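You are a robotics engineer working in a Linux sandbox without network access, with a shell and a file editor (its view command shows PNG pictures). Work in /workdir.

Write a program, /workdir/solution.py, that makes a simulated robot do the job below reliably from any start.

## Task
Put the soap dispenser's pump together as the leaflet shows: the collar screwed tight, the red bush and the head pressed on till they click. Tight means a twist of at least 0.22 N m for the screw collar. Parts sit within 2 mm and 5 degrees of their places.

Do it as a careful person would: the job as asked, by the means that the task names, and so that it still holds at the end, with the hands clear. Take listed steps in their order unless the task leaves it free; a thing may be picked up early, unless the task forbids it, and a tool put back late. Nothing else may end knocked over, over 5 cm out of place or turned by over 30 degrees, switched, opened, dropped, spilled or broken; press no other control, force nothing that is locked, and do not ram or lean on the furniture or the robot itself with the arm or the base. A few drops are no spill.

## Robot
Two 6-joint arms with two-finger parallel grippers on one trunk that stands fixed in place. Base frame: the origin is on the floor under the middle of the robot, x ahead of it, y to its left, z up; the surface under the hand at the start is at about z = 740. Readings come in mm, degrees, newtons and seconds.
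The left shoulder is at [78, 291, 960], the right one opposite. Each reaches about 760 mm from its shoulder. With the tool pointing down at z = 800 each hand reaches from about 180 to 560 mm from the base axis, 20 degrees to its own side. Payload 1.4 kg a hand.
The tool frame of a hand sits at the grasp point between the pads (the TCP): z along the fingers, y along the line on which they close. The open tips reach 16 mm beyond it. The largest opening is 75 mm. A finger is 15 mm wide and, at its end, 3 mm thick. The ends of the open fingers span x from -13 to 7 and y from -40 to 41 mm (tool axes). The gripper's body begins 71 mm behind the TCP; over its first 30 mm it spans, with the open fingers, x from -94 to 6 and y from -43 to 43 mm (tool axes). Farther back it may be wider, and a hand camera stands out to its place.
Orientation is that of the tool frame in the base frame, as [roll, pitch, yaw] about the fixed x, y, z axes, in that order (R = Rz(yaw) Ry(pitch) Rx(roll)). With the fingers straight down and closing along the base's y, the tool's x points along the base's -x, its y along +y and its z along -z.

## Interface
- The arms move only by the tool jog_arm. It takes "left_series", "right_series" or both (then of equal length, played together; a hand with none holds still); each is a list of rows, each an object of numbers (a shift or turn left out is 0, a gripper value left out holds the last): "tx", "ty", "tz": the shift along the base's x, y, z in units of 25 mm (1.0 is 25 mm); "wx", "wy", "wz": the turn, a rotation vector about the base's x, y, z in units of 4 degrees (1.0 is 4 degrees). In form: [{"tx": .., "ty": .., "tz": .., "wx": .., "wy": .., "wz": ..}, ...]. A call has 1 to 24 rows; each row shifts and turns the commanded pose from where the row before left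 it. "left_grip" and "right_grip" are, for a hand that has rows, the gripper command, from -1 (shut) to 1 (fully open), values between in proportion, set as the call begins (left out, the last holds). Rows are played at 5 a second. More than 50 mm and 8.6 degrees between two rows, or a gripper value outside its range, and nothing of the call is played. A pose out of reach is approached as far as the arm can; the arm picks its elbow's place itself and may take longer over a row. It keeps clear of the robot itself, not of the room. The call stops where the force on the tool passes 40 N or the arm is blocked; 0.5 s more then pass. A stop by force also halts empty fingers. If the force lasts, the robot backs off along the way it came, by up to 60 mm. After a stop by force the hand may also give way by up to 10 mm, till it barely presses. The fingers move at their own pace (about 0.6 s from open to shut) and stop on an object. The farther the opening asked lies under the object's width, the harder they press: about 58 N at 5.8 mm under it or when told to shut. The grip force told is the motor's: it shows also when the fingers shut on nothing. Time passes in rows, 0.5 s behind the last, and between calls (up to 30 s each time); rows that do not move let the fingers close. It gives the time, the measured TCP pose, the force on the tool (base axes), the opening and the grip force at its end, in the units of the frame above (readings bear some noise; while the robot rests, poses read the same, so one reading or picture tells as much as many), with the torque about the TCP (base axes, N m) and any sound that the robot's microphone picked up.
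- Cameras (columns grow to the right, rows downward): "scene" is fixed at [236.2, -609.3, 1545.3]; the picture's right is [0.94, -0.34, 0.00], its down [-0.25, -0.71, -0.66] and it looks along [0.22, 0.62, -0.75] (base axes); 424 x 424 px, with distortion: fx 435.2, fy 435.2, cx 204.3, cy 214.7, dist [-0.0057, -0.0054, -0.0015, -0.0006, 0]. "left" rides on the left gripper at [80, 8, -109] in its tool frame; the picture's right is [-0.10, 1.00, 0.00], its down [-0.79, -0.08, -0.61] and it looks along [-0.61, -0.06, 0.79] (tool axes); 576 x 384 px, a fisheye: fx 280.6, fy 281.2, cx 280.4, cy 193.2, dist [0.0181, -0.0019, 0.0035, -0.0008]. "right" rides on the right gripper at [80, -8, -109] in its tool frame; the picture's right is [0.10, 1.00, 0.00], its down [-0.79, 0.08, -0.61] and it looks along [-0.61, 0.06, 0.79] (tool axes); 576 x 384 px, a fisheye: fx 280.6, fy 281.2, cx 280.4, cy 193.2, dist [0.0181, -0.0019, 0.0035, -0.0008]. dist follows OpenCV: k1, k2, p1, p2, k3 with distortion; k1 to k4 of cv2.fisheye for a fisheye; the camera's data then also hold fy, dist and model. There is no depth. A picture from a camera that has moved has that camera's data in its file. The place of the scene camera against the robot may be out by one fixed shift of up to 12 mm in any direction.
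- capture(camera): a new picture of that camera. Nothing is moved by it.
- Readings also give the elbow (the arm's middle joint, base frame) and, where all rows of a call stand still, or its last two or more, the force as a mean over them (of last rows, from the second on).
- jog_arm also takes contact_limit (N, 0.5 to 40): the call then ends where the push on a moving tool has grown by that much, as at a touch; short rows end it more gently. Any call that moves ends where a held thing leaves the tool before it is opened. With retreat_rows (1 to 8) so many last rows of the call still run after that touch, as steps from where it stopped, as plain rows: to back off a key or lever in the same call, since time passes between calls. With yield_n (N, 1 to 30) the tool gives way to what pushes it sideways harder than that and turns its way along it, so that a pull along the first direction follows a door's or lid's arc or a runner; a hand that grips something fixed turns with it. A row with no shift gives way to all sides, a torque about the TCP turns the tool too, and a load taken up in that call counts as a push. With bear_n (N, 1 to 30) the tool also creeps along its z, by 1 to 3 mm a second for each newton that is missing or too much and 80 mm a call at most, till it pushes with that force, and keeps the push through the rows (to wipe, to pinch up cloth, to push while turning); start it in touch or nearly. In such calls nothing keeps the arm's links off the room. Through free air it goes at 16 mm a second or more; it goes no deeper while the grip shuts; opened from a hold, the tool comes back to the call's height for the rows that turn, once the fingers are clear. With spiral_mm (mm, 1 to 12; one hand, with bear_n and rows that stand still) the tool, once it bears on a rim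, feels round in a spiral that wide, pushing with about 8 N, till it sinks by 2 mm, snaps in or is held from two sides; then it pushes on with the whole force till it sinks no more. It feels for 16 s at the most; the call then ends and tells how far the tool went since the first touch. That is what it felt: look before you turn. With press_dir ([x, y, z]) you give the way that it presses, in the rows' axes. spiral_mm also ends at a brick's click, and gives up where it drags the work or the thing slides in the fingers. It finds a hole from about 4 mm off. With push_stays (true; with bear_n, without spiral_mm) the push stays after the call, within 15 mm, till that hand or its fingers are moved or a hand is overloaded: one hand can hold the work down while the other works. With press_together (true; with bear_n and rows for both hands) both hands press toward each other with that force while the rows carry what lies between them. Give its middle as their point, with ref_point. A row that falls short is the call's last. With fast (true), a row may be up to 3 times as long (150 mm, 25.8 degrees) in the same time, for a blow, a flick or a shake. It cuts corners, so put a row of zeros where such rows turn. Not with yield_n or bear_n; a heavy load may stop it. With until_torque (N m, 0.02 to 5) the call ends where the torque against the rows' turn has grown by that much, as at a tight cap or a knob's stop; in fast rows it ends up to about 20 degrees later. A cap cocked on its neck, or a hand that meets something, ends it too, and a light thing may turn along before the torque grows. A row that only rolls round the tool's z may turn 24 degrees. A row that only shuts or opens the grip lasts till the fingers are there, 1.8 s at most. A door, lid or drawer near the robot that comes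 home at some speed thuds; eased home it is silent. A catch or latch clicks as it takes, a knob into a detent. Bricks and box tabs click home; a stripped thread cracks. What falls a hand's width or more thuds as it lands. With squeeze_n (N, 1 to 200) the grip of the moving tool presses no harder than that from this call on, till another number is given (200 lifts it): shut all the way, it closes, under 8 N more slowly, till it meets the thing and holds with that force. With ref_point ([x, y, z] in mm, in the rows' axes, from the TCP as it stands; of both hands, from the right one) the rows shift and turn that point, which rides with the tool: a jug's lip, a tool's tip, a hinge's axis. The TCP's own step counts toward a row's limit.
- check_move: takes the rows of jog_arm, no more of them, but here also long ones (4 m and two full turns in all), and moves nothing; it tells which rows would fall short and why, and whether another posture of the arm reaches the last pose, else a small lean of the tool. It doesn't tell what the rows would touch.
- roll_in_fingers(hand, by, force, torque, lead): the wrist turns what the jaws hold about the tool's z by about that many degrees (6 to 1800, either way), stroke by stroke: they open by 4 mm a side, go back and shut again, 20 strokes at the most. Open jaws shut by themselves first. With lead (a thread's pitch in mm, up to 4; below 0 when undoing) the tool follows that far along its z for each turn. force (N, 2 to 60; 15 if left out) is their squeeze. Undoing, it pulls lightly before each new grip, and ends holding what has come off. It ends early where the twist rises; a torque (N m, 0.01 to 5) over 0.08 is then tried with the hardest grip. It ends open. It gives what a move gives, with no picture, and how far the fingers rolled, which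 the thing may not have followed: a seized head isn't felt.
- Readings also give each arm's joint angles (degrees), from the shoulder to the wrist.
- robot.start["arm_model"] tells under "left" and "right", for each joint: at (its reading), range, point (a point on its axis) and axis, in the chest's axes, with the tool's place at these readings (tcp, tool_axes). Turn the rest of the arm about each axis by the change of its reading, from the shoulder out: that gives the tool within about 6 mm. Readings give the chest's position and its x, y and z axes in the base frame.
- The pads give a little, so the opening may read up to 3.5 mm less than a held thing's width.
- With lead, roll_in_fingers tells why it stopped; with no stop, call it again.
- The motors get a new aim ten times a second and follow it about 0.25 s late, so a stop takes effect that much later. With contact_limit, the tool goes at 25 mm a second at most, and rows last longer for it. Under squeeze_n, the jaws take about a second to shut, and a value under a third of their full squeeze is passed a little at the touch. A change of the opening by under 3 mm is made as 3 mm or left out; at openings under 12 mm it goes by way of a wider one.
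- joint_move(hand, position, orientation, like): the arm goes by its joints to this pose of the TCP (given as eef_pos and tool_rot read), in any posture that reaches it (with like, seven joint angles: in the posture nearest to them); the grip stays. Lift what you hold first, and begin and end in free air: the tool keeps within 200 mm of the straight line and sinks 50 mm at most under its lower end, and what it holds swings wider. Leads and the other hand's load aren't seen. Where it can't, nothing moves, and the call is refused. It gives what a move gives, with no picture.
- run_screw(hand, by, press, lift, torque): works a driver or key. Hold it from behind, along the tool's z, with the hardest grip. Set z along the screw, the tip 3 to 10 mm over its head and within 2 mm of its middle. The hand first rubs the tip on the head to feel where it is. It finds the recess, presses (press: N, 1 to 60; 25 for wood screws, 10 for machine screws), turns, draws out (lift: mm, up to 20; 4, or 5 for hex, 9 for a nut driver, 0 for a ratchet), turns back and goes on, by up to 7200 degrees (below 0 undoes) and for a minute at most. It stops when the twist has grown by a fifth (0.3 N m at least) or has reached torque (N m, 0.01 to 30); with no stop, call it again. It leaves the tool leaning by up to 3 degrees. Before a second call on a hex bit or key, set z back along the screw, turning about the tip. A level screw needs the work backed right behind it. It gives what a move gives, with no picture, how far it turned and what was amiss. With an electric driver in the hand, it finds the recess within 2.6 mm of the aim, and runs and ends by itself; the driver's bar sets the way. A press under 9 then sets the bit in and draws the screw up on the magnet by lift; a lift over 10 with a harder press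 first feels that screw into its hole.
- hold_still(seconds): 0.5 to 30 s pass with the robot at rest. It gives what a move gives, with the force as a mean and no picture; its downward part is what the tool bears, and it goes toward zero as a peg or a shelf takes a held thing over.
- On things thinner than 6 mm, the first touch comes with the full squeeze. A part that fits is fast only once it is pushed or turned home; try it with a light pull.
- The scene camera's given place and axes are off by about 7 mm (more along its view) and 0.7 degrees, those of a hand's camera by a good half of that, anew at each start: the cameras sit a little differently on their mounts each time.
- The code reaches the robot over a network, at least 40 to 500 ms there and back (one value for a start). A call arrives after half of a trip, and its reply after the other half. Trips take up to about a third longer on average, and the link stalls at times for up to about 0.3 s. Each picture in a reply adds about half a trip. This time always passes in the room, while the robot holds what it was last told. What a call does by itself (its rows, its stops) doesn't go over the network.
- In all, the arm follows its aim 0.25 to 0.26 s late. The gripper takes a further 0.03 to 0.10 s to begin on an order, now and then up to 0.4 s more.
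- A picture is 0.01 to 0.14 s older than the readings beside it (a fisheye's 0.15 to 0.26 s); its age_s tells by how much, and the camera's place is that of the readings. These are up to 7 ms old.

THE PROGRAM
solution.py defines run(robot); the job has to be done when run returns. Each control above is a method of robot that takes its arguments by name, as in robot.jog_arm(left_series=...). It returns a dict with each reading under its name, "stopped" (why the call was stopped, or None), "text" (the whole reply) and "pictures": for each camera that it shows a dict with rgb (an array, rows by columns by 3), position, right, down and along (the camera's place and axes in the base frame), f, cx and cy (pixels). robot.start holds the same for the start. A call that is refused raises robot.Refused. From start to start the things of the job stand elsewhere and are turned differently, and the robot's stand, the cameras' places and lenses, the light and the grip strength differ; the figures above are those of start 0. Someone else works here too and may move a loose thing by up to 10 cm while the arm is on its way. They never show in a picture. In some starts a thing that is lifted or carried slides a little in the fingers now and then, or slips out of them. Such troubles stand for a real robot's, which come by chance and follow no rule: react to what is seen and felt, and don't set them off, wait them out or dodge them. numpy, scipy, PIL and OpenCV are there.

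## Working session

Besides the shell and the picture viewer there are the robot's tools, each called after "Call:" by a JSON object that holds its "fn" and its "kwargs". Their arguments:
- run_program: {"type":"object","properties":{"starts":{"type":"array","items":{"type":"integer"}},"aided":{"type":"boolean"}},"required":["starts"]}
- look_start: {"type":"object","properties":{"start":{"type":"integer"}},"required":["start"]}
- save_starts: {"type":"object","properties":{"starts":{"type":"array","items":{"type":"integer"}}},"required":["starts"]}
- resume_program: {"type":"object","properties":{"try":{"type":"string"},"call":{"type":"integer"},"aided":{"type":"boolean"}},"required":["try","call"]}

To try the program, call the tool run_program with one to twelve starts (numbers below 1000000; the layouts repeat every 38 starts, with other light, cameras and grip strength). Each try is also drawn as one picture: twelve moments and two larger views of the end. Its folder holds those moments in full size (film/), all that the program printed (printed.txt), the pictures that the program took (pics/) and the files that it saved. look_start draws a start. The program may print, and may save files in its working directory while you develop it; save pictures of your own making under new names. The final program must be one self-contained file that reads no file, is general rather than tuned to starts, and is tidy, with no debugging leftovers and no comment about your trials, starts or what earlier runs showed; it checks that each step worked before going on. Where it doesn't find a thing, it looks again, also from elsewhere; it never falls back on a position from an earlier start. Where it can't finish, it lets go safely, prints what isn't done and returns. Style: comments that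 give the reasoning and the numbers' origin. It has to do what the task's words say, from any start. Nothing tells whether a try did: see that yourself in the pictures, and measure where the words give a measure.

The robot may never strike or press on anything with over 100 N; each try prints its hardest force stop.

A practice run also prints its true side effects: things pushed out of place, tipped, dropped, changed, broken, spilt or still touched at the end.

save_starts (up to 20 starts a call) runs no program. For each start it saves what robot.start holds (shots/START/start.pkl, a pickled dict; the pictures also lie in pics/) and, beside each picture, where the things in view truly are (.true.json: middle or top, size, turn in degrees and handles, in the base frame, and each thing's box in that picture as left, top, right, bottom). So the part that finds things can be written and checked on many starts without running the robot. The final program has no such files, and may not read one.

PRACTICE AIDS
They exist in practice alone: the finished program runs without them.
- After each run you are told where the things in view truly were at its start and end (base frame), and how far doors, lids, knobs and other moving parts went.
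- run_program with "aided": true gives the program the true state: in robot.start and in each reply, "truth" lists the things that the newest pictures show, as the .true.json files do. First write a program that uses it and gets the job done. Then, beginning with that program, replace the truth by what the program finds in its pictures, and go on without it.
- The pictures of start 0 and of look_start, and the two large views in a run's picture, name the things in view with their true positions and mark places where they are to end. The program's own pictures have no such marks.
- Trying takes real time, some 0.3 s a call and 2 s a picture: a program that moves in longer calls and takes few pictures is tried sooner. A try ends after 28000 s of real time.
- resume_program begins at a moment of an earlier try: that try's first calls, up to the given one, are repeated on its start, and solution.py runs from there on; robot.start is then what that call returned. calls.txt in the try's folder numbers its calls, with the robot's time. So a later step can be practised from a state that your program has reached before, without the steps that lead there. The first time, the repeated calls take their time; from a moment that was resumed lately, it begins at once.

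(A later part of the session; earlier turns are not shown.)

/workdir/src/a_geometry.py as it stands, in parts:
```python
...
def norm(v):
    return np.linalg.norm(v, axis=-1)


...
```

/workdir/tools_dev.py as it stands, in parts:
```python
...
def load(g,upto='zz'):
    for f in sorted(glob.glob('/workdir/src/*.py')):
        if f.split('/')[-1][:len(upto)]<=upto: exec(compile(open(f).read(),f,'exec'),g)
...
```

```bash
cd /workdir && cat src/j_hands.py src/k_fit.py src/l_screw.py
```

```text
# ======================================================================================
# Taking a thing up and setting it down.
# ======================================================================================

# How each thing is held: the height on it that the fingertips reach down to, its width
# there, the squeeze (N), and how far it must rise to come free of any holder.
HOLDS = {'bottle': (127, 32, 40, 35), 'ring': (4.5, 32.8, 4, 35), 'barrel': (65, 31.5, 12, 35),
         'tube': (63, 16, 12, 72), 'ball': (2, 12, 8, 35), 'spring': (22, 17, 12, 35),
         'piston': (52, 9, 20, 35), 'bush': (7.5, 21, 30, 35), 'collar': (8, 41, 20, 35),
         'head': (13, 32, 30, 35)}
HOVER = 35.0


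def hand_on(floor, heading, pitch):
    """The tool's pose, in a part's frame, with the lowest corner of the fingertips at `floor`.
    The corner is set off from the part's axis so that the axis crosses the pads."""
    R = hand_turn(heading, pitch)
    corner, sign = ((7, 0, 15.1), -1) if pitch >= 0 else ((-6, 0, 15.1), 1)
    off = sign * np.interp(abs(pitch), (0, 45, 90), (6, 0, -4))
    return pose(turn(heading * EZ) @ (off, 0, floor) - R @ corner, R)


def strain(q):
    """A cost that grows as the wrist leaves its middle and the joints near their ends."""
    margin = np.minimum(q - RANGES[:, 0], RANGES[:, 1] - q).min(-1)
    return np.abs(q[..., 4]) / 20 + np.abs(q[..., 5]) / 60 + np.maximum(12 - margin, 0) / 3


def choose_grip(arms, name):
    """The best (arm, tool pose in the thing's frame, opening), or None."""
    floor, width, _, rise = HOLDS[name]
    T = arms[0].belief.at(name)
    if name == 'head':
        headings = [h + k for h in (0, 180) for k in (-36, -18, 0, 18, 36)]      # clear of the spout
    else:
        headings = np.degrees(np.arctan2(T[2, 1], T[2, 0])) + np.arange(0, 360, 15)
    options = np.array([(h, p) for h in headings for p in range(-40, 91, 10)])
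    grips = np.array([hand_on(floor, *option) for option in options])
    best = (np.inf, None)
    for arm in arms:
        q = np.array([arm.motors_for(shifted(T @ grips, up * EZ)) for up in (0, 5, rise)])
        for k, play in enumerate((14, 8, 4.5)):
            room = [clearance(arm, stage, width + play, [name], mind_other=False) for stage in q]
            cost = (strain(q).max(0) + np.abs(options[:, 1] - 15) / 15 + 1.5 * k
                    + np.maximum(6 - np.minimum(room[1], room[2]), 0) + norm(T[:2, 3] - SHOULDERS[arm.side][:2]) / 200)
            cost[np.min(room, 0) < 0.3] = np.inf
            if cost.min() < best[0]:
                best = cost.min(), (arm, grips[cost.argmin()], width + play)
    return best[1]


def landmarks(belief):
    return [name for name in ('long', 'short', 'bottle') if name in belief.values and belief.frames[name] == 'room']


def make_way(arm, postures):
    """Sends the other arm home if it is near where this one is going."""
    if apart(*placed_balls(arm, postures, arm.opening, True), arm.other, arm.other.q[None]).min() < 35:
        travel(arm.other, HOME[arm.other.side])


def clasp(arm, name):
    """The shut fingers leave a thing as it was, but for bringing its axis to their middle."""
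    belief, height = arm.belief, HOLDS[name][0] + 3
    held = inverse(arm.tool) @ belief.at(name)
    A = adjoint(inverse(held) @ pose(carry(held, height * EZ)))
    belief.attach(name, arm.side, A @ spread(0.3, 4, 0.3, 5, 1.5, 5) @ A.T)
    middle = belief.own(name) @ pose(height * EZ)
    across = middle.T[1, :3]
    H = np.array([np.r_[across, 0, 0, 0] / 0.15, np.r_[0, 0, 0, np.cross(EZ, across)] / 1.0])
    belief.learn(middle, H.T @ H, -H.T @ (middle.T[1, 3] / 0.15, np.degrees(across[2]) / 1.0))
    arm.load = name
    if name == 'ring':
        across = belief.values[name][1, :3]
        turned = belief.own(name) @ pose(R=swing(EY, across * (1, 1, 0)))
        belief.put(name, turned, spread(0, 0, 0, 0, 0, 3), arm.side)
        belief.shapes[name] = [Squashed(SHAPES[name][0], arm.opening / HOLDS[name][1])]


def pick(arms, name):
    """Takes a thing from where it stands.  Returns the arm that holds it."""
    belief = arms[0].belief
    choice = choose_grip(arms, name)
    if choice is None:
        raise Trouble('no hand can get at the ' + name)
    arm, grip, opening = choice
    _, width, squeeze, rise = HOLDS[name]
    log('pick', name, arm.side, 'opening', opening, 'pitch %.0f' % angle(-grip[:3, 2], EZ))
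    about = [name] + [other for other in landmarks(belief) if other != name]
    above = arm.motors_for(shifted(belief.at(name) @ grip, HOVER * EZ))
    make_way(arm, above[None])
    travel(arm, above)
    for height in (12, 0):
        if not look(arm, about)[name]:
            raise Trouble('the %s is not where it was' % name)
        arm.line(shifted(belief.at(name) @ grip, height * EZ), opening=opening)
    look(arm, [name])
    ok = arm.settle(belief.at(name) @ grip, 13 * EZ, across=1.0, along=0.7, tilt=2.5)
    log('   at grip', ok, gap(arm.tool, belief.at(name) @ grip))
    arm.fingers(0, squeeze)
    log('   shut', arm.opening, arm.reply[arm.side + '_grasp_force'])
    if abs(arm.opening - (17 if name == 'ring' else width - 1)) > 4:
        raise Trouble('the fingers did not close on the ' + name)
    clasp(arm, name)
    arm.line(shifted(arm.tool, rise * EZ))
    if not look(arm, [name])[name]:
        raise Trouble('the %s did not come along' % name)
    log('   in hand', gap(inverse(grip), belief.values[name]), arm.opening)
    return arm


def upright_at(arm, R, point):
    """The tool's pose nearest to the rotation R that holds the load upright with its foot at a point."""
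    held = arm.belief.values[arm.load]
    R = swing(R @ held[:3, 2], EZ) @ R
    return pose(point - R @ held[:3, 3], R)


def choose_heading(arm, point, rise, skip=()):
    """The hand's best rotation for holding its load upright at a point and `rise` above it."""
    first = upright_at(arm, arm.tool[:3, :3], point)[:3, :3]
    tools = np.array([upright_at(arm, turn(h * EZ) @ first, point) for h in range(0, 360, 6)])
    q = np.array([arm.motors_for(shifted(tools, up * EZ)) for up in (0, rise)])
    room = np.min([clearance(arm, stage, skip=skip, mind_other=False) for stage in q], 0)
    cost = np.where(room > 3, strain(q).max(0) + np.maximum(12 - room, 0) / 3, np.inf)
    if not np.isfinite(cost.min()):
        raise Trouble('the %s arm cannot bring the %s there' % (arm.side, arm.load))
    return tools[cost.argmin(), :3, :3]


def release(arm, frame, noise, rise=HOVER):
    name = arm.load
    arm.belief.attach(name, frame, noise)
    arm.load, arm.belief.shapes[name] = None, SHAPES[name]
    arm.fingers(HOLDS[name][1] + 9)
    arm.line(shifted(arm.tool, rise * EZ))


def stand(belief, name, height, deviation):
    """Takes in that a thing stands upright with its foot at a height."""
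    known = belief.where(name)
    R = known.T[:3, :3]
    H = np.array([np.r_[R[2], 0, 0, 0], np.r_[0, 0, 0, R[0]], np.r_[0, 0, 0, R[1]]]) / deviation
    miss = np.r_[height - known.T[2, 3], turn_vector(swing(R[:, 2], EZ))[:2]] / deviation
    belief.learn(known, H.T @ H, H.T @ miss)


def set_down(arm, spot):
    """Stands the load on the table."""
    belief, name, point = arm.belief, arm.load, np.r_[spot, TABLE]
    R = choose_heading(arm, point, HOVER, [name])
    above = arm.motors_for(upright_at(arm, R, point + HOVER * EZ))
    make_way(arm, above[None])
    travel(arm, above, 25)
    log('   force', arm.force, arm.bias)
    look(arm, [name] + landmarks(belief))
    arm.line(upright_at(arm, R, point + 6 * EZ))
    arm.settle(upright_at(arm, R, point + 4 * EZ), belief.values[name][:3, 3], across=5, along=2, tilt=1)
    arm.line(upright_at(arm, R, point - 5 * EZ), 3, free=False)
    log('   down', belief.at(name)[:3, 3], arm.force)
    release(arm, 'room', spread(3, 3, 2, 2, 2, 2))
    stand(belief, name, TABLE, 0.1)
    look(arm, [name])


# ======================================================================================
# Putting a part in.
# ======================================================================================

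# For each part, as heights of its foot above the bottle's: the rims that it must pass (whose, and
# where), where it is let go, and where it then rests.
BARREL = 77.6
MOUTH, STEM = BARREL + 80.2, 197
SEATS = {'ring': ([('bottle', 142)], 138.5, 136),
         'barrel': ([('ring', 146)], BARREL + 6, BARREL),
         'tube': ([('barrel', MOUTH), ('barrel', MOUTH - 60)], MOUTH - 62, 24),
         'ball': ([('barrel', MOUTH)], MOUTH - 0.5, 89),
         'spring': ([('barrel', MOUTH)], MOUTH - 20, 94),
         'piston': ([('barrel', MOUTH)], MOUTH - 18, 130),
         'bush': ([('piston', STEM), ('barrel', MOUTH)], MOUTH - 2, MOUTH - 5.8),
         'collar': ([('bottle', 149.5)], 140, 129),
         'head': ([('piston', STEM)], STEM - 3, STEM - 12)}


def on_axis(belief, host, height):
    """The point at a height above the bottle's foot that lies over the top of the host."""
    top = carry(belief.at(host), max(solid.high for solid in SHAPES[host]) * EZ)
    return np.r_[top[:2], belief.at('bottle')[2, 3] + height]


def watch(arm, points, postures):
    """Brings the other hand's camera to where it sees the points from the side."""
    helper, middle = arm.other, np.mean(points, 0)
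    own = bearing(helper, middle)
    q = vantage(helper, points, own + np.arange(-30, 31, 15), own, postures)
    if q is None:
        raise Trouble('no place for the second camera')
    travel(helper, q)


def foot_levers(arm):
    """How far the load's foot moves in the room for one degree of each joint."""
    foot = arm.belief.values[arm.load][:3, 3]
    return arm.tool[:3, :3] @ (adjoint(pose(-foot)) @ joint_levers(arm.q))[:3]


def foot_height(arm):
    return arm.belief.at(arm.load)[2, 3] - arm.belief.at('bottle')[2, 3]


def wiggle(arm, radius):
    """Draws the load twice round a spiral while it bears lightly on a rim, so that it finds the
    hole.  The wrist gives 5 mm to a newton, so the load's own circles are much smaller."""
    aim, steps = arm.aim, np.arange(22)
    spiral = (radius + steps[:, None] / 7) * np.c_[np.cos(0.6 * steps), np.sin(0.6 * steps)]
    aims = np.tile(aim, (24, 1))
    aims[:22, 3:5] += spiral @ np.linalg.inv(foot_levers(arm)[:2, 3:5]).T
    arm.play(aims)


def sight(arm, host):
    """Looks at the load and its host with both cameras."""
    about = [arm.load, host]
    found = [look(eye, about, steady=['spring']) for eye in (arm.other, arm)]
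    for name in about:
        if not any(f[name] for f in found):
            raise Trouble('the %s is not to be seen in its place' % name)


def enter(arm, R, host, rim, depth):
    """Lines the load up just over a rim, by both cameras, and dips it in."""
    belief, name = arm.belief, arm.load
    for _ in range(3):
        for height in (rim + 8, rim + 4):
            arm.line(upright_at(arm, R, on_axis(belief, host, height)), 6, free=False)
            sight(arm, host)
        # The shoulder alone takes it down, as every joint that moves adds to the scatter.
        way = foot_levers(arm)[:, 1]
        goal = upright_at(arm, R, on_axis(belief, host, rim) + 4 * way / way[2])
        ok = arm.settle(goal, belief.values[name][:3, 3], across=0.4, along=1.8, tilt=1.0, axis=unit(way))
        log('   lined up', ok, belief.at(name)[:3, 3] - on_axis(belief, host, rim), 'tilt %.1f' % angle(belief.at(name)[:3, 2], EZ))
        arm.step_joints(np.eye(6)[1] * (rim - depth - 1.5 - foot_height(arm)) / way[2])
        for radius in (2, 5, 5, None):
            log('   dipped', belief.at(name)[:3, 3] - on_axis(belief, host, rim), arm.force)
            if foot_height(arm) < rim - 0.7 * depth:
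                return
            if radius:
                wiggle(arm, radius)
    raise Trouble('the %s does not go into the %s' % (name, host))


def lower(arm, R, host, height):
    """Takes the load straight down, in steps so short that a snag pushes with a few newtons only."""
    belief, snags = arm.belief, 0
    for step in (6, 9, 12) + (15,) * 7:
        before = foot_height(arm)
        if before < height + 2.5:
            return
        aim = max(before - step, height)
        arm.line(upright_at(arm, R, on_axis(belief, host, aim)), 5, free=False)
        log('   lower', belief.at(arm.load)[:3, 3] - on_axis(belief, host, aim), arm.force)
        if foot_height(arm) > aim + 3:
            snags += 1
            if snags > 2:
                break
            wiggle(arm, 2)
    raise Trouble('the %s is stuck' % arm.load)


def insert(arm):
    belief, name = arm.belief, arm.load
    rims, free, _ = SEATS[name]
    (host, first), (_, last) = rims[0], rims[-1]
    above = STEM + 22 if name == 'collar' else first + 30
    R = choose_heading(arm, on_axis(belief, host, free), above - free, [name, *SEATS, 'bottle'])
    postures = arm.motors_for(np.array([upright_at(arm, R, on_axis(belief, host, h)) for h in (above, last, free)]))
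    watch(arm, [on_axis(belief, host, h) for h in (min(first, MOUTH) - 25, first, above - 10)], postures)
    travel(arm, postures[0])
    look(arm, [name])
    for host, rim in rims:
        if rim < first or name == 'collar':
            lower(arm, R, host, rim + 8)
        enter(arm, R, host, rim, min(4.5, rim - free))
    lower(arm, R, host, free)
    log('   in', belief.at(name)[:3, 3] - on_axis(belief, host, free), arm.force)
    look(arm.other, [name], steady=['spring'])
    return R


def press(arm, forces):
    """Pushes the load straight down, harder and harder, till it clicks.  Returns whether it did."""
    q, heard = arm.q, False
    for force in forces:
        aim = q + arm.bias + arm.strain_for(q, force)
        arm.play([*ramp_to(arm.aim, aim, 5), aim, aim, aim])
        log('   press', force, arm.force, arm.belief.at(arm.load)[:3, 3], arm.q - q)
        heard = bool(arm.reply.get('heard'))
        if heard:
            break
    arm.play(ramp_to(arm.aim, arm.q + arm.bias, 8))
    return heard


def seat(arm):
    belief, name = arm.belief, arm.load
    rims, _, height = SEATS[name]
    host = rims[-1][0]
    release(arm, 'bottle', np.zeros((6, 6)), 30 + 30 * (name in ('bush', 'collar')))
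    x, y, _ = carry(inverse(belief.at('bottle')), on_axis(belief, host, height))
    belief.put(name, pose((x, y, height), swing(belief.values[name][:3, 2], EZ) @ belief.values[name][:3, :3]), spread(0.5, 0.5, 1.5, 0.7, 0.7, 3), 'bottle')
    about = [name, 'bottle']
    look(arm.other, about, steady=['spring'])
    look(arm, about, steady=['spring'])
    log('   seated', belief.values[name][:3, 3], 'tilt %.1f' % angle(belief.at(name)[:3, 2], EZ))


# ======================================================================================
# Screwing the collar down.
# ======================================================================================

STACK = ['bottle', *SEATS]
WIDE = 52           # the opening with which the fingers swing back round the collar


def collar_grips(arm, centre, headings, pitches):
    """Postures with the fingers round the collar.  Their tips stay at one height while it sinks."""
    foot = np.r_[centre[:2], TABLE]
    return arm.motors_for(np.array([shifted(hand_on(143, *lean), foot) for lean in np.broadcast(headings, pitches)]))


def longest_run(good):
    edges = np.flatnonzero(np.diff(np.r_[0, good, 0])).reshape(-1, 2)
    return np.arange(*max(edges, key=np.ptp, default=(0, 0)))


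def plan_screwing(arm, foot):
    """For a bottle that stands at `foot`: how the other hand can hold its body, and which way and
    how far this one can then turn the collar.  Returns (cost, the holding hand's pose, its way
    back, the stroke's headings, the turning hand's pitch), or None."""
    holder = arm.other
    holds = np.array([shifted(hand_on(floor, bearing(holder, foot) + h, pitch), foot) for h in range(-180, 180, 15)
                      for pitch, floor in ((74, 80), (78, 86), (82, 92), (67, 70), (-70, 80), (-80, 92))])
    backs = -50 * unit(holds[:, :3, 2] * (1, 1, 0))
    drawn = holds.copy()
    drawn[:, :3, 3] += backs
    q = np.array([holder.motors_for(holds), holder.motors_for(drawn)])
    room = np.min([clearance(holder, stage, OPEN, STACK[:-1], mind_other=False) for stage in q], 0)
    headings, best = bearing(arm, foot) + np.arange(130, -131, -5), (np.inf,)
    for pitch in (15, 25, 35):
        grips = collar_grips(arm, foot, headings, pitch)
        usable = clearance(arm, grips, WIDE, STACK[:-1], mind_other=False) > 10
        balls = placed_balls(arm, np.nan_to_num(grips), WIDE, False)
        for k in np.flatnonzero(room > 4):
            gaps = apart(*balls, holder, q[0, k][None], 62)
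            for margin in (8, 14):
                run = longest_run(usable & (gaps > margin))
                cost = 60 / (len(run) + 0.01) + strain(q[:, k]).max() / 4 + max(12 - room[k], 0) / 3 + (margin < 10)
                if len(run) > 7 and cost < best[0]:
                    best = cost, holds[k], backs[k], headings[run], pitch
    return best if len(best) > 1 else None


def hold_bottle(holder, hold, back):
    belief = holder.belief
    planned = belief.at('bottle')[:3, 3]
    holder.fingers(OPEN)
    travel(holder, holder.motors_for(shifted(hold, back)))
    for away in (back / 2, 0):
        look(holder, ['bottle'])
        goal = shifted(hold, belief.at('bottle')[:3, 3] - planned + away)
        st = holder.line(goal)
        log('   approach', st, gap(holder.tool, goal))
    holder.settle(goal, 10 * EZ, across=1.0, along=2, tilt=1.5)
    holder.fingers(0, 40)
    log('   holding', holder.opening)
    if abs(holder.opening - 59) > 4:
        raise Trouble('the fingers did not close on the bottle')


def twist(arm):
    return arm.reply[arm.side + '_moment'][2]
```

```bash
cd /workdir && cat build.py dev_hooks.py dev_setup.py exp2.py exp6.py lg.sh rep.py ovm.py tools_dev.py tools_fake.py tools_truth.py
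```

```text
import sys,glob,base64,zlib,pickle
s=''.join(open(f).read() for f in sorted(glob.glob('/workdir/src/*.py')))+('\nCK=[]\n' if sys.argv[1:] else '')
for f in sys.argv[1:]:
    if f.endswith('.pkl'):
        raw=open(f,'rb').read(); s+='\nCK.append(%r)\n'%base64.b64encode(zlib.compress(raw)); print(f,'resume at call',pickle.loads(raw)['calls'])
    else: s+=open(f).read()
open('/workdir/solution.py','w').write(s); compile(s,'solution.py','exec'); print(len(s.split('\n')),'lines')


# ---------------------------------------------------------------- development hooks
import os, pickle, time, sys
np.set_printoptions(suppress=True, linewidth=200, precision=2)
LOG = open('log.txt', 'w', buffering=1)
def log(*a): print(*a, file=LOG)
NAMES={'soap dispenser':'bottle','seal ring':'ring','pump barrel':'barrel','dip tube':'tube','valve ball':'ball','pump spring':'spring','pump piston':'piston','guide bush':'bush','screw collar':'collar','pump head':'head','leaflet':'leaflet'}
def tname(t): return NAMES.get(t['name']) or {320:'long',256:'short'}.get(int(t['size'][0]),t['name'])
HALF=dict(bottle=71,ring=5,barrel=40,tube=35,ball=6,spring=18,piston=33.5,bush=7.5,collar=11.4,head=13,long=37,short=31,leaflet=133)
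def tpose(t):
    n=tname(t); T=pose([*t['centre'][:2],t['foot_top_z'][0]],turn(t['yaw']*EZ))
    if n=='head': T=T@pose([0,13,0],turn(-90*EZ))
    if n=='leaflet': T=T@pose([0,-96,0],turn(90*EZ))
    return T
class Spy:
    def __init__(s,robot): s.robot=robot; s.start=robot.start; s.Refused=robot.Refused; s.calls=0; s.truth={}; s.pics=0; s.t0=time.time(); s.take(robot.start)
    def take(s,r):
        for t in r.get('truth') or []: s.truth[tname(t)]=t
    def __getattr__(s,n):
        def call(**k):
            if s.calls>BUDGET[0]: raise SystemError('call budget')
            r=getattr(s.robot,n)(**k); s.calls+=1; s.take(r)
            if n=='capture': s.pics+=1; s.last_pic=r['pictures'][k['camera']]
            odd=' / '.join(l for l in r['text'].split('\n') if l and not l.startswith(('left_','right_','chest','t:','truth','left joints','right joints')))
            if n!='capture' and (r.get('stopped') or odd): log('   !',s.calls,n,r.get('stopped'),'|',odd[:400])
            return r
        return call
BUDGET=[700]; SPY=[None]; SHOTS=[]
def picture(view,marks,tag,crop=25,size=420):
    im=(255*np.clip(view.rgb[:,:,::-1]/200,0,1)**.75).astype(np.uint8); lo=np.zeros(2,int)
    marks=[m for m in marks if len(m[0])]
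    if crop is not None and marks:
        U=np.vstack([m[0] for m in marks if m[2]] or [m[0] for m in marks]); lo=np.maximum(U.min(0)-crop,0).astype(int); hi=(U.max(0)+crop).astype(int); im=im[lo[1]:hi[1],lo[0]:hi[0]]
    z=size/max(im.shape[:2]); im=cv2.resize(im,None,fx=z,fy=z,interpolation=cv2.INTER_CUBIC)
    for U,c,_ in marks:
        for u in (U-lo+.5)*z-.5: cv2.circle(im,(int(round(u[0])),int(round(u[1]))),0,c,-1)
    im=np.ascontiguousarray(im[::-1,::-1]); cv2.putText(im,tag,(2,12),cv2.FONT_HERSHEY_SIMPLEX,.42,(0,255,255),1,cv2.LINE_AA)
    os.makedirs('ov',exist_ok=True); cv2.imwrite('ov/%03d.jpg'%SPY[0].pics,im,[cv2.IMWRITE_JPEG_QUALITY,92])
_fit_thing=fit_thing; _look=look; MARKS=[]
def fit_thing(arm,view,name,noise=0.0):
    seen,f=_fit_thing(arm,view,name,noise); ok=f.count>0
    log('      fit',name+'*'*(np.ndim(noise)>0),f.count,'share %.2f surprise %.1f'%(f.share,f.surprise),gap(seen.T,f.T))
    if ok:
        u=f.outline.project(f.T)[0]; main=name not in('long','short','leaflet','bottle')
        MARKS.extend([(u[f.found>.5],(0,255,0),main),(u[f.found<=.5],(0,0,255),main)])
    return seen,f
def look(arm,names,view=None,steady=()):
    view=view or arm.photo(); MARKS.clear(); b=arm.belief
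    log('   look #%d'%SPY[0].pics,arm.side,'call',SPY[0].calls)
    r=_look(arm,names,view,steady); picture(view,MARKS,'%d %s %s'%(SPY[0].pics,arm.side,','.join(names)))
    pickle.dump(dict(pic=SPY[0].last_pic,grey=arm.grey,side=arm.side,names=names,camera=b.camera(arm.side).T,things={n:b.at(n) for n in SHAPES if n in b.values},tools={a.side:(a.tool,a.opening) for a in (arm,arm.other)},truth=dict(SPY[0].truth)),open('ov/%03d.pkl'%SPY[0].pics,'wb'))
    return r
def compare(b,names):
    for n in names:
        t=SPY[0].truth.get(n)
        if t and n in b.values:
            T=b.at(n); log('      %-7s belief'%n,carry(T,[13*(n=='head'),0,HALF[n]]),'tilt %.1f'%angle(T[:3,2],EZ),'sd',np.sqrt(np.diag(b.doubt(b.where(n))))[:3],'truth',t['centre'],t['tilt'],t['foot_top_z'])

_play=Arm.play; FL=open('forces.txt','w',buffering=1)
def play(self,aims,opening=None,**o):
    r=_play(self,aims,opening,**o)
    if not r: print(self.side,*np.r_[self.aim,self.q,self.bias,self.force,self.reply[self.side+'_moment']].round(3),file=FL)
    return r
Arm.play=play

def setup(robot):
    robot=SPY[0]=Spy(robot); b=Belief(SHAPES); arms={s:Arm(s,robot,b) for s in SIDES}
    arms['left'].other,arms['right'].other=arms['right'],arms['left']
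    for s,a in arms.items():
        a.grey=table_grey(robot.start['pictures'][s]); f=learn_mount(a,View(robot.start['pictures'][s],a.grey)); log('mount',f.count,f.share,f.surprise)
    def from_truth():
        for n,t in robot.truth.items():
            if n in SHAPES and n not in b.values and t['tilt']<3: b.put(n,tpose(t),spread(.6,.6,.1,.1,.1,.5) if n not in('piston','tube') else spread(.6,.6,.3,1,1,1))
    from_truth()
    for s,a in arms.items(): travel(a,HOME[s])
    for s,a in arms.items():
        k=1 if s=='left' else -1
        for p,hd,pt in (((300,300,1010),0,15),((330,130,990),-40,25),((400,430,980),-50,20)):
            travel(a,a.motors_for(pose([p[0],k*p[1],p[2]],hand_turn(k*hd,pt)))); v=a.photo(); from_truth(); learn_mount(a,v)
            look(a,[n for n in('long','short','bottle','collar','ring','bush','head','ball','barrel') if n in b.values],v)
        travel(a,HOME[s])
    return robot,b,list(arms.values())
def station(b):
    G=np.array([(x,y,TABLE+6) for x in range(300,401,10) for y in range(-100,101,10)],float)
    db=np.min([SHAPES[n][0].distance(carry(inverse(b.at(n)),G)) for n in('long','short')],0)
    dp=np.min([norm(G[:,:2]-b.at(n)[:2,3]) for n in SEATS if n in b.values],0)
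    cost=norm((G[:,:2]-[350,0])*[1,1.3])+3*np.maximum(0,85-dp)+2*np.maximum(0,60-db)+1e3*(db<40)
    return G[cost.argmin(),:2]
import traceback
def guarded(f):
    def run(robot):
        try: f(robot)
        except Exception: log(traceback.format_exc()); print('FAILED',traceback.format_exc()[-200:])
        log('time',time.time()-SPY[0].t0,'calls',SPY[0].calls,'cpu',time.process_time())
    return run

def resync(b,n):
    t=SPY[0].truth[n]
    if norm(carry(b.at(n),[13*(n=='head'),0,HALF[n]])-t['centre'])>8 and t['tilt']<3: log('MOVED',n); b.put(n,tpose(t),spread(.6,.6,.1,.1,.1,.5)); return True
def pick2(arms,n):
    try: return pick(arms,n)
    except Trouble as e:
        log('TROUBLE',e); b=arms[0].belief
        if 'not where' not in str(e) or not resync(b,n): raise
        return pick(arms,n)

import base64, zlib
def checkpoint(arms,tag):
    b=arms[0].belief; sq={n:s[0].scale[1] for n,s in b.shapes.items() if isinstance(s[0],Squashed)}
    pickle.dump(dict(b={k:v for k,v in b.__dict__.items() if k!='shapes'},sq=sq,calls=SPY[0].calls,pics=SPY[0].pics,truth=SPY[0].truth,
        arms=[{k:v for k,v in a.__dict__.items() if k not in('robot','belief','other','reply')} for a in arms]),open('ck_%s.pkl'%tag,'wb')); log('CHECKPOINT',tag,'call',SPY[0].calls)
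def restore(robot):
    d=min([pickle.loads(zlib.decompress(base64.b64decode(c))) for c in CK],key=lambda d:sum(abs(d['b']['motors'][s][1]-robot.start[s+'_joint angles'][1])+abs(d['b']['motors'][s][2]-robot.start[s+'_joint angles'][3]) for s in SIDES)); robot=SPY[0]=Spy(robot); robot.calls,robot.pics=d['calls'],d['pics']; robot.truth={**d['truth'],**robot.truth}
    b=Belief(SHAPES); b.__dict__.update(d['b'])
    for n,s in d['sq'].items(): b.shapes[n]=[Squashed(SHAPES[n][0],s)]
    arms=[Arm.__new__(Arm) for _ in SIDES]
    for a,o,s in zip(arms,arms[::-1],d['arms']): a.__dict__.update(s); a.robot,a.belief,a.other,a.reply=robot,b,o,robot.start
    return robot,b,arms

def pick3(arms,n):
    for k in range(3):
        try: return pick2(arms,n)
        except Trouble as e:
            if 'come along' not in str(e): raise
            a=[a for a in arms if a.load][0]; a.load=None; b=a.belief; b.shapes[n]=SHAPES[n]; b.put(n,tpose(SPY[0].truth[n]),spread(.6,.6,.1,.1,.1,.5)); a.fingers(60)
@guarded
def run(robot):
    robot,b,arms=setup(robot)
    spot=station(b); arm=pick3(arms,'bottle'); set_down(arm,spot); compare(b,['bottle']); checkpoint(arms,'bottle')
    for n in ('ring','barrel','tube','ball','spring','piston','bush','collar'):
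        arm=pick3(arms,n); insert(arm); checkpoint(arms,n+'_in')
        if n=='bush': press(arm,(4,8,12,16,20,25,30)); log(arm.reply.keys())
        if n!='collar': seat(arm)
        compare(b,[n,'bottle']); checkpoint(arms,n)
def show(arm,tag):
    m=arm.reply[arm.side+'_moment']; m2=arm.reply[arm.other.side+'_moment']; f=arm.force; arm.photo(); t=SPY[0].truth
    log('  ',tag,'F',f,'M',m[2],m2[2],'lag %.2f'%(arm.aim-arm.q-arm.bias)[5],'| collar',t['collar']['centre'],t['collar']['yaw'],'bottle',t['bottle']['centre'],t['bottle']['yaw'],t['bottle']['tilt'],'rel',(t['collar']['yaw']-t['bottle']['yaw'])%360)
def strokes(arm):
    b=arm.belief; PUSH=5; holder=arm.other
    b.attach('collar','bottle',spread(1,1,2,1,1,1)); arm.load=None; arm.fingers(WIDE)
    foot=b.at('bottle')[:3,3]; cost,hold,back,headings,pitch=plan_screwing(arm,foot); log('plan',cost,holder.motors_for(hold),headings[[0,-1]],pitch)
    make_way(arm,collar_grips(arm,foot,headings,pitch))
    T=arm.tool; now=np.degrees(np.arctan2(T[0,1],-T[1,1]))+180,angle(-T[:3,2],EZ); now=(now[0]+180)%360-180,now[1]; log(now)
    arm.follow(collar_grips(arm,foot,*np.linspace(now,(headings[0],pitch),12).T))
    hold_bottle(holder,hold,back); checkpoint([arm,arm.other][::1 if arm.side=='left' else -1],'held')
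    for stroke in range(14):
        if stroke<2: look(arm,['collar'])
        path=collar_grips(arm,b.at('collar')[:3,3],headings,pitch)
        arm.settle(arm.frames(path[0])[6],13*EZ,across=1.2,along=2,tilt=2)
        arm.fingers(0,20); w=arm.opening
        st=arm.follow(path[1:],free=False,push=PUSH,until_torque=0.15); show(arm,'turned %.1f'%w)
        if st or twist(arm)>.2:
            checkpoint([arm,arm.other][::1 if arm.side=='left' else -1],'snug'); arm.fingers(0,55)
            for want in [.3]*3+[.45]*5+[.6]*4+[.8]*4+[1.0]*4+[1.3]*4+[1.6]*4:
                q=arm.q; arm.play([q+arm.bias+arm.strain_for(q,PUSH,want)]*3); show(arm,'want %.2f moved %.2f'%(want,(arm.q-q)[5]))
            return
        arm.play([arm.q+arm.bias],WIDE)
        arm.follow(path[::-1])
@guarded
def run(robot):
    robot,b,arms=restore(robot)
    arm=[a for a in arms if a.load][0]
    strokes(arm)
#!/bin/bash
# lg.sh run start frompattern
sed -n "/$3/,\$p" /workdir/runs/$1*_start$2/log.txt | grep -v "share 0.00\|fit long\|fit short" | sed 's/\[ */[/; s/  */ /g' | awk '/look #/{printf "\n%s%s", $2, substr($3,1,1); next} /^ fit/{printf " %s %s %s s%s;", $2,$3,$5,$7; next} {printf "\n%s", $0}' | grep -v "^ *File\|^ *[~^]" | cut -c1-${4:-200}; echo
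def rep(f,a,b):
    s=open('/workdir/'+f).read(); assert s.count(a)>=1,(f,a); open('/workdir/'+f,'w').write(s.replace(a,b))
def cut(f,a,b,new):
    "replace from marker a up to (not including) marker b (None: the end)"
    s=open('/workdir/'+f).read(); i=s.index(a); j=len(s) if b is None else s.index(b,i+1); open('/workdir/'+f,'w').write(s[:i]+new+s[j:])
import sys,glob
from tools_mont import mont
d=sorted(glob.glob('/workdir/runs/%s*/ov'%sys.argv[1]))[-1]; a,b=int(sys.argv[2]),int(sys.argv[3])
fs=[f for f in sorted(glob.glob(d+'/*.jpg')) if a<=int(f[-7:-4])<=b]
mont(fs,'/workdir/tmp/m.png',int(sys.argv[4]) if len(sys.argv)>4 else 4,float(sys.argv[5]) if len(sys.argv)>5 else .8)
import sys, glob, types, pickle, numpy as np, cv2
def source(upto='zz'):
    return ''.join(open(f).read() for f in sorted(glob.glob('/workdir/src/*.py')) if f.split('/')[-1][:len(upto)]<=upto)
def load(g,upto='zz'):
    for f in sorted(glob.glob('/workdir/src/*.py')):
        if f.split('/')[-1][:len(upto)]<=upto: exec(compile(open(f).read(),f,'exec'),g)
np.set_printoptions(suppress=True,linewidth=200,precision=2)
NAMES={'soap dispenser':'bottle','seal ring':'ring','pump barrel':'barrel','dip tube':'tube','valve ball':'ball','pump spring':'spring','pump piston':'piston','guide bush':'bush','screw collar':'collar','pump head':'head','leaflet':'leaflet'}
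def tname(t): return NAMES.get(t['name']) or {320:'long',256:'short'}.get(int(t['size'][0]),t['name'])
HEIGHT=dict(bottle=142,ring=10,barrel=80,tube=70,ball=12,spring=36,piston=67,bush=15,collar=23,head=26,long=74,short=62,leaflet=265)
def tpose(t):
    "upright things only"
    a=np.radians(t['yaw']); T=np.eye(4); T[:2,:2]=[[np.cos(a),-np.sin(a)],[np.sin(a),np.cos(a)]]
    T[:3,3]=[*t['centre'][:2],t['foot_top_z'][0]]
    if tname(t)=='head': T[:3,3]+=T[:3,1]*13; T[:3,:2]=np.c_[-T[:3,1],T[:3,0]]
    if tname(t)=='barrel': T[:3,3]-=T[:3,0]*1
    return T
def campose(pic):
    U,_,V=np.linalg.svd(np.c_[pic['right'],pic['down'],pic['along']]); T=np.eye(4); T[:3,:3]=U@V; T[:3,3]=pic['position']; return T
def show(view,marks,zoom=3,crop=None,gamma=.7,rot=True):
    "marks: list of (pixels,colour)"
    im=(255*np.clip(view.rgb[:,:,::-1]/220,0,1)**gamma).astype(np.uint8); lo=np.zeros(2,int)
    if crop is not None:
        U=np.vstack([m[0] for m in marks]); lo=np.maximum(U.min(0)-crop,0).astype(int); hi=(U.max(0)+crop).astype(int); im=im[lo[1]:hi[1],lo[0]:hi[0]]
    if zoom>20: zoom=max(1,zoom/max(im.shape[:2]))
    im=cv2.resize(im,None,fx=zoom,fy=zoom,interpolation=cv2.INTER_CUBIC)
    for U,c in marks:
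        for u in (U-lo+.5)*zoom-.5: cv2.circle(im,(int(round(u[0])),int(round(u[1]))),1 if zoom>2.5 else 0,c,-1)
    return cv2.rotate(im,cv2.ROTATE_180) if rot else im
def grey_of(pic,View):
    v=View(pic,[100,100,100]); C=campose(pic)
    g=np.array([(x,y,740.) for x in range(220,660,8) for y in range(-450,450,8)]); u=v.pixel((g-C[:3,3])@C[:3,:3]); u=u[v.shows(u)&(u[:,1]<150+np.abs(u[:,0]-280)*.4)].astype(int)
    c=v.rgb[u[:,1],u[:,0]]; m=np.median(c,0)
    for _ in range(3):
        r=np.log((c+1)/(m+1)); ok=(np.ptp(r,axis=1)<.12)&(abs(r.mean(1))<.4); m=np.median(c[ok],0)
    return m
"kinematic stand-in, exec after load()"
from tools_truth import truth
from scipy.spatial.transform import Rotation as Rot
import time
class Fake:
    def __init__(s):
        s.q={k:HOME[k].copy() for k in SIDES}; s.T={k:links(s.q[k])[6] for k in SIDES}; s.w={k:75. for k in SIDES}; s.start=s.read(); s.calls=0; s.rows=0; s.stop=0
    def read(s):
        r={'stopped':None,'text':''}
        for k in SIDES:
            q=s.q[k]; m=1 if k=='right' else -1; F=links(q)
            r[k+'_joint angles']=[m*q[0],q[1],0,q[2],q[3],90+m*q[4],m*q[5]]; r[k+'_eef_pos']=F[6,:3,3]+SHOULDERS[k]; r[k+'_elbow']=F[2,:3,3]+SHOULDERS[k]
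            r[k+'_tool_rot']=Rot.from_matrix(F[6,:3,:3]).as_euler('xyz',True); r[k+'_grip_width']=s.w[k]; r[k+'_wrist_force']=[0,0,0]; r[k+'_grasp_force']=0
        return r
    def jog_arm(s,**o):
        s.calls+=1
        for k in SIDES:
            for row in o.get(k+'_series',[]):
                s.rows+=1; T=s.T[k]; s.T[k]=pose(T[:3,3]+25*np.array([row['tx'],row['ty'],row['tz']]),turn(4*np.array([row['wx'],row['wy'],row['wz']]))@T[:3,:3])
                q=joints_for(s.T[k])
                if not np.isnan(q).any(): s.q[k]=np.clip(s.q[k],q-DEAD_BAND,q+DEAD_BAND)
            if k+'_grip' in o: s.w[k]=max((o[k+'_grip']+1)*37.5,s.stop if o[k+'_grip']<=-.99 else 0)
        return s.read()
def fake_world(layout):
    robot=Fake(); b=Belief(SHAPES); arms=[Arm(k,robot,b) for k in SIDES]; arms[0].other,arms[1].other=arms[1],arms[0]
    for t in truth(layout).values():
        n=tname(t)
        if n in SHAPES and t['tilt']<3:
            T=pose([*t['centre'][:2],t['foot_top_z'][0]],turn(t['yaw']*EZ))
            if n=='head': T=T@pose([0,13,0],turn(-90*EZ))
            if n=='leaflet': T=T@pose([0,-96,0],turn(90*EZ))
            b.put(n,T,spread(.5,.5,.1,.1,.1,.5))
    return robot,b,arms
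def fake_from(f):
    d=pickle.load(open(f,'rb')); robot=Fake(); b=Belief(SHAPES); b.__dict__.update(d['b'])
    arms=[Arm.__new__(Arm) for _ in SIDES]
    for a,o,s in zip(arms,arms[::-1],d['arms']):
        a.__dict__.update(s); a.robot,a.belief,a.other=robot,b,o; robot.q[a.side]=a.q.copy(); a.bias=np.zeros(6); a.aim=a.q.copy(); robot.T[a.side]=links(a.q)[6]; robot.w[a.side]=a.opening
    return robot,b,arms
log=print
import json
def truth(s):
    T={}
    for c in ['scene','left','right']:
        for t in json.load(open(f'/workdir/shots/{s}/pics/000_{c}.true.json'))['things']:
            n=t['name']
            if n=='drying board': n='board%d'%t['size'][0]
            T[n]=t
    return T
```

```bash
cd /workdir && ./lg.sh 036 16 "plan" 230 | head -70; ls runs | tail -12
```

```text
plan 3.749653076208964 [-29.41 30.78 144.44 -58.67 65.34 28.59] [159.32 -60.68] 15
(np.float64(50.73290841844366), np.float64(9.087183602222826))
#111l bottle 465 0.89 s1.6;
 approach None [0.3 0.79 0.96 -0.14 0.02 0.04]
#112l bottle 378 0.88 s1.5;
 approach None [0.85 -0.09 -0.95 -0.09 -0.06 -0.03]
 holding 59.3
CHECKPOINT held call 322
#113r collar 226 0.84 s2.5;
 turned 40.3 F [-0.7 -0.3 2.6] M 0.08 -0.06 lag 0.43 | collar [309.0, -13.0, 885.0] -171.0 bottle [309.0, -13.0, 811.0] -74.0 0 rel 263.0
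#115r collar 223 0.78 s3.3;
 turned 40.7 F [-1.7 -2.3 2.5] M 0.05 -0.02 lag 0.07 | collar [309.0, -13.0, 883.0] -30.0 bottle [309.0, -13.0, 811.0] -74.0 0 rel 44.0
 turned 39.9 F [-2.2 -2. 2.2] M 0.03 0.0 lag 0.60 | collar [309.0, -13.0, 881.0] 106.0 bottle [309.0, -13.0, 811.0] -74.0 0 rel 180.0
 ! 350 jog_arm stopped in row 16 (right hand): the torque grew by the amount asked; the commanded pose is now the measured one | stopped in row 16 (right hand): the torque grew by the amount asked; the commanded pose is now the me
 turned 40.3 F [-0.3 -1.1 -0.1] M -0.05 0.14 lag 0.00 | collar [309.0, -13.0, 880.0] 44.0 bottle [309.0, -13.0, 811.0] -74.0 0 rel 118.0
CHECKPOINT snug call 351
 want 0.30 moved 0.18 F [-0.01 0.05 4.31] M 0.11 -0.07 lag 1.48 | collar [309.0, -13.0, 880.0] 44.0 bottle [309.0, -13.0, 811.0] -74.0 0 rel 118.0
 want 0.30 moved 0.02 F [-2.42 -2.77 2.79] M 0.11 -0.1 lag 1.64 | collar [309.0, -13.0, 880.0] 44.0 bottle [309.0, -13.0, 811.0] -74.0 0 rel 118.0
 want 0.30 moved 0.01 F [-1.5 -2.02 4.1 ] M 0.11 -0.08 lag 1.64 | collar [309.0, -13.0, 880.0] 44.0 bottle [309.0, -13.0, 811.0] -74.0 0 rel 118.0
 want 0.45 moved 0.40 F [-1.32 -1.03 3.97] M 0.19 -0.11 lag 2.08 | collar [309.0, -13.0, 880.0] 43.0 bottle [309.0, -13.0, 811.0] -74.0 0 rel 117.0
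 want 0.45 moved 0.23 F [-1.05 -0.24 3.95] M 0.19 -0.08 lag 2.25 | collar [309.0, -13.0, 880.0] 43.0 bottle [309.0, -13.0, 811.0] -74.0 0 rel 117.0
 want 0.45 moved 0.26 F [-1.62 -1.8 3.09] M 0.17 -0.11 lag 2.23 | collar [309.0, -13.0, 880.0] 43.0 bottle [309.0, -13.0, 811.0] -74.0 0 rel 117.0
 want 0.45 moved 0.20 F [-0.94 -1.04 3.72] M 0.17 -0.1 lag 2.29 | collar [309.0, -13.0, 880.0] 43.0 bottle [309.0, -13.0, 811.0] -74.0 0 rel 117.0
 want 0.45 moved 0.19 F [-1.5 -0.85 4.04] M 0.2 -0.09 lag 2.30 | collar [309.0, -13.0, 880.0] 43.0 bottle [309.0, -13.0, 811.0] -74.0 0 rel 117.0
 want 0.60 moved 0.85 F [-0.85 -0.58 4.21] M 0.25 -0.19 lag 2.47 | collar [309.0, -13.0, 880.0] 42.0 bottle [309.0, -13.0, 811.0] -74.0 0 rel 116.0
 want 0.60 moved 0.69 F [-1.01 -0.43 4.06] M 0.28 -0.18 lag 2.62 | collar [309.0, -13.0, 880.0] 41.0 bottle [309.0, -13.0, 811.0] -74.0 0 rel 115.0
 want 0.60 moved 0.58 F [-0.79 -0.39 4.02] M 0.28 -0.18 lag 2.74 | collar [309.0, -13.0, 880.0] 40.0 bottle [309.0, -13.0, 811.0] -74.0 0 rel 114.0
 want 0.60 moved 0.60 F [-1.18 -1.12 4.04] M 0.26 -0.2 lag 2.72 | collar [309.0, -13.0, 880.0] 40.0 bottle [309.0, -13.0, 811.0] -74.0 0 rel 114.0
 want 0.80 moved 1.22 F [-1.71 -0.97 3.21] M 0.38 -0.33 lag 3.20 | collar [309.0, -13.0, 880.0] 39.0 bottle [309.0, -13.0, 811.0] -74.0 0 rel 113.0
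 want 0.80 moved 0.94 F [-1.98 -1.3 4.18] M 0.4 -0.32 lag 3.48 | collar [309.0, -13.0, 880.0] 38.0 bottle [309.0, -13.0, 811.0] -74.0 0 rel 112.0
 want 0.80 moved 0.83 F [-2.09 -0.35 3.83] M 0.43 -0.34 lag 3.60 | collar [309.0, -12.0, 880.0] 37.0 bottle [309.0, -13.0, 811.0] -75.0 0 rel 112.0
 want 0.80 moved 0.79 F [-1.59 -0.81 3.43] M 0.43 -0.36 lag 3.64 | collar [309.0, -12.0, 881.0] 36.0 bottle [309.0, -12.0, 811.0] -75.0 0 rel 111.0
 want 1.00 moved 2.58 F [-2.62 -0.44 3.03] M 0.31 -0.24 lag 2.96 | collar [309.0, -11.0, 881.0] 34.0 bottle [309.0, -11.0, 811.0] -77.0 0 rel 111.0
 want 1.00 moved 2.88 F [-1.61 0.33 3.87] M 0.28 -0.24 lag 2.65 | collar [310.0, -11.0, 881.0] 31.0 bottle [309.0, -10.0, 811.0] -80.0 0 rel 111.0
 want 1.00 moved 1.54 F [-1.7 -0.65 3.35] M 0.48 -0.38 lag 3.98 | collar [309.0, -10.0, 881.0] 29.0 bottle [309.0, -10.0, 811.0] -81.0 0 rel 110.0
 want 1.00 moved 1.04 F [-1.87 -0.88 3.19] M 0.59 -0.4 lag 4.49 | collar [309.0, -10.0, 881.0] 28.0 bottle [309.0, -10.0, 811.0] -81.0 0 rel 109.0
 want 1.30 moved 1.92 F [-2.88 -0.8 3.52] M 0.73 -0.54 lag 5.27 | collar [309.0, -10.0, 881.0] 27.0 bottle [309.0, -10.0, 811.0] -81.0 0 rel 108.0
 want 1.30 moved 1.47 F [-0.69 1.05 3.63] M 0.86 -0.65 lag 5.72 | collar [309.0, -10.0, 881.0] 26.0 bottle [309.0, -10.0, 811.0] -81.0 0 rel 107.0
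 want 1.30 moved 1.33 F [-1.76 0.06 3.47] M 0.85 -0.66 lag 5.87 | collar [309.0, -10.0, 880.0] 25.0 bottle [308.0, -10.0, 811.0] -81.0 0 rel 106.0
 want 1.30 moved 1.02 F [-1.6 0.17 3.66] M 0.93 -0.7 lag 6.18 | collar [309.0, -10.0, 880.0] 24.0 bottle [308.0, -10.0, 811.0] -81.0 0 rel 105.0
 want 1.60 moved 1.86 F [-0.92 0.98 4.29] M 1.01 -0.84 lag 6.99 | collar [308.0, -10.0, 880.0] 23.0 bottle [308.0, -10.0, 811.0] -82.0 0 rel 105.0
 want 1.60 moved 1.47 F [-2.54 -1.03 3.71] M 1.1 -0.84 lag 7.39 | collar [308.0, -10.0, 880.0] 22.0 bottle [307.0, -10.0, 811.0] -82.0 0 rel 104.0
 want 1.60 moved 1.33 F [-2.09 -0.13 4.13] M 1.13 -0.86 lag 7.53 | collar [307.0, -10.0, 880.0] 21.0 bottle [307.0, -10.0, 811.0] -82.0 0 rel 103.0
 want 1.60 moved 1.34 F [-3.53 -1.27 3.18] M 1.15 -0.87 lag 7.52 | collar [307.0, -10.0, 880.0] 19.0 bottle [307.0, -10.0, 811.0] -82.0 0 rel 101.0
time 353.172753572464 calls 408 cpu 4.377874461

025_start16
026_start4
027_start16
028_start16
029_start16
030_start16
031_start16
032_start16
033_start16
034_start16
035_start16
036_start16
```

View /workdir/start0/pics/000_scene.png

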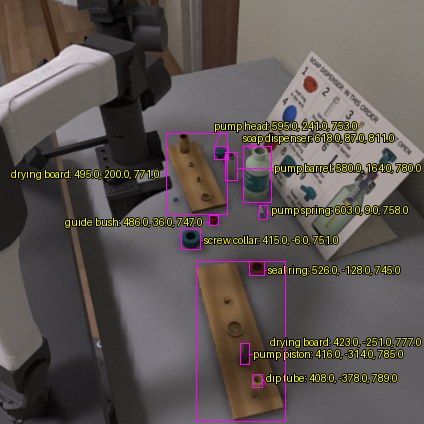

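```bash
cd /workdir && ls tmp | head -80; ls runs/036_start16 runs/036_start16/* | head -60
```

```text
a.png
b.png
ba.log
ba.py
ba2.py
ba3.py
ba_out.pkl
colours.pkl
ed.py
fing.py
fing2.py
fr.py
h1.py
h2.py
j.png
kfit.py
kin.py
kin2.py
m.png
m2.png
prep_006_start4.pkl
prep_009_start16.pkl
prep_009_start4.pkl
prep_009_start8.pkl
sp.py
src_bak1
st.py
t1.py
t2.py
t3.py
t4.py
t5.py
t6.py
v1.py
z1.py
z2.py
z3.py
z4.py
z5.py
z6.py
runs/036_start16/calls.txt
runs/036_start16/ck_held.pkl
runs/036_start16/ck_snug.pkl
runs/036_start16/film.png
runs/036_start16/forces.txt
runs/036_start16/log.txt
runs/036_start16/printed.txt
runs/036_start16/solution.py

runs/036_start16:
calls.txt
ck_held.pkl
ck_snug.pkl
film
film.png
forces.txt
log.txt
ov
pics
printed.txt
solution.py

runs/036_start16/film:
00_435s.png
01_459s.png
02_459s.png
03_483s.png
04_511s.png
05_511s.png
06_539s.png
07_539s.png
08_569s.png
09_600s.png
10_600s.png
11_609s.png

runs/036_start16/ov:
111.jpg
111.pkl
112.jpg
112.pkl
113.jpg
113.pkl
115.jpg
115.pkl

runs/036_start16/pics:
356_left.json
356_left.png
363_left.json
363_left.png
365_left.json
365_left.png
370_right.json
370_right.png
375_right.json
375_right.png
380_right.json
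380_right.png
386_right.json
```

```bash
cd /workdir && cat > tmp/lf.py <<'E'
import glob,json,numpy as np
best=[]
for f in glob.glob('/workdir/runs/*/pics/*.json'):
    if 'true' in f: continue
    try: d=json.load(open(f))
    except: continue
    if 'position' not in d: continue
    p=np.array(d['position']); a=np.array(d['along']); v=np.array([740,0,880])-p
    c=a@v/np.linalg.norm(v)
    if c>0.85: best.append((np.linalg.norm(v),c,f))
for b in sorted(best)[:12]: print(b)
E
python3 tmp/lf.py
```

```text
(np.float64(308.89472316632407), np.float64(0.9449557344585363), '/workdir/runs/004_start4/pics/004_right.json')
(np.float64(309.7715609929356), np.float64(0.9018798856308544), '/workdir/runs/022_start8/pics/027_right.json')
(np.float64(310.6808491040283), np.float64(0.8675110834068638), '/workdir/runs/004_start4/pics/007_right.json')
(np.float64(311.17700750537466), np.float64(0.9053924718237218), '/workdir/runs/022_start8/pics/025_right.json')
(np.float64(314.74024210450114), np.float64(0.9100230974115523), '/workdir/runs/022_start8/pics/022_right.json')
(np.float64(315.2164653059862), np.float64(0.9290355746985739), '/workdir/runs/020_start8/pics/027_left.json')
(np.float64(317.0188164762464), np.float64(0.9319315278629107), '/workdir/runs/020_start8/pics/025_left.json')
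(np.float64(317.0479301304457), np.float64(0.8662347042827354), '/workdir/runs/017_start16/pics/027_right.json')
(np.float64(318.1923474881192), np.float64(0.8748132763010382), '/workdir/runs/017_start16/pics/025_right.json')
(np.float64(320.28771440690633), np.float64(0.8692541657913703), '/workdir/runs/020_start16/pics/027_right.json')
(np.float64(320.4329102948073), np.float64(0.9153122247342176), '/workdir/runs/022_start8/pics/033_right.json')
(np.float64(321.82221800242445), np.float64(0.877606001702071), '/workdir/runs/020_start16/pics/025_right.json')
```

```bash
cd /workdir && python3 -c "
import cv2
im=cv2.imread('runs/004_start4/pics/004_right.png'); im=cv2.rotate(im,cv2.ROTATE_180); cv2.imwrite('tmp/a.png',cv2.resize(im,None,fx=2.2,fy=2.2,interpolation=cv2.INTER_CUBIC))"
```

```text
(no output)
```

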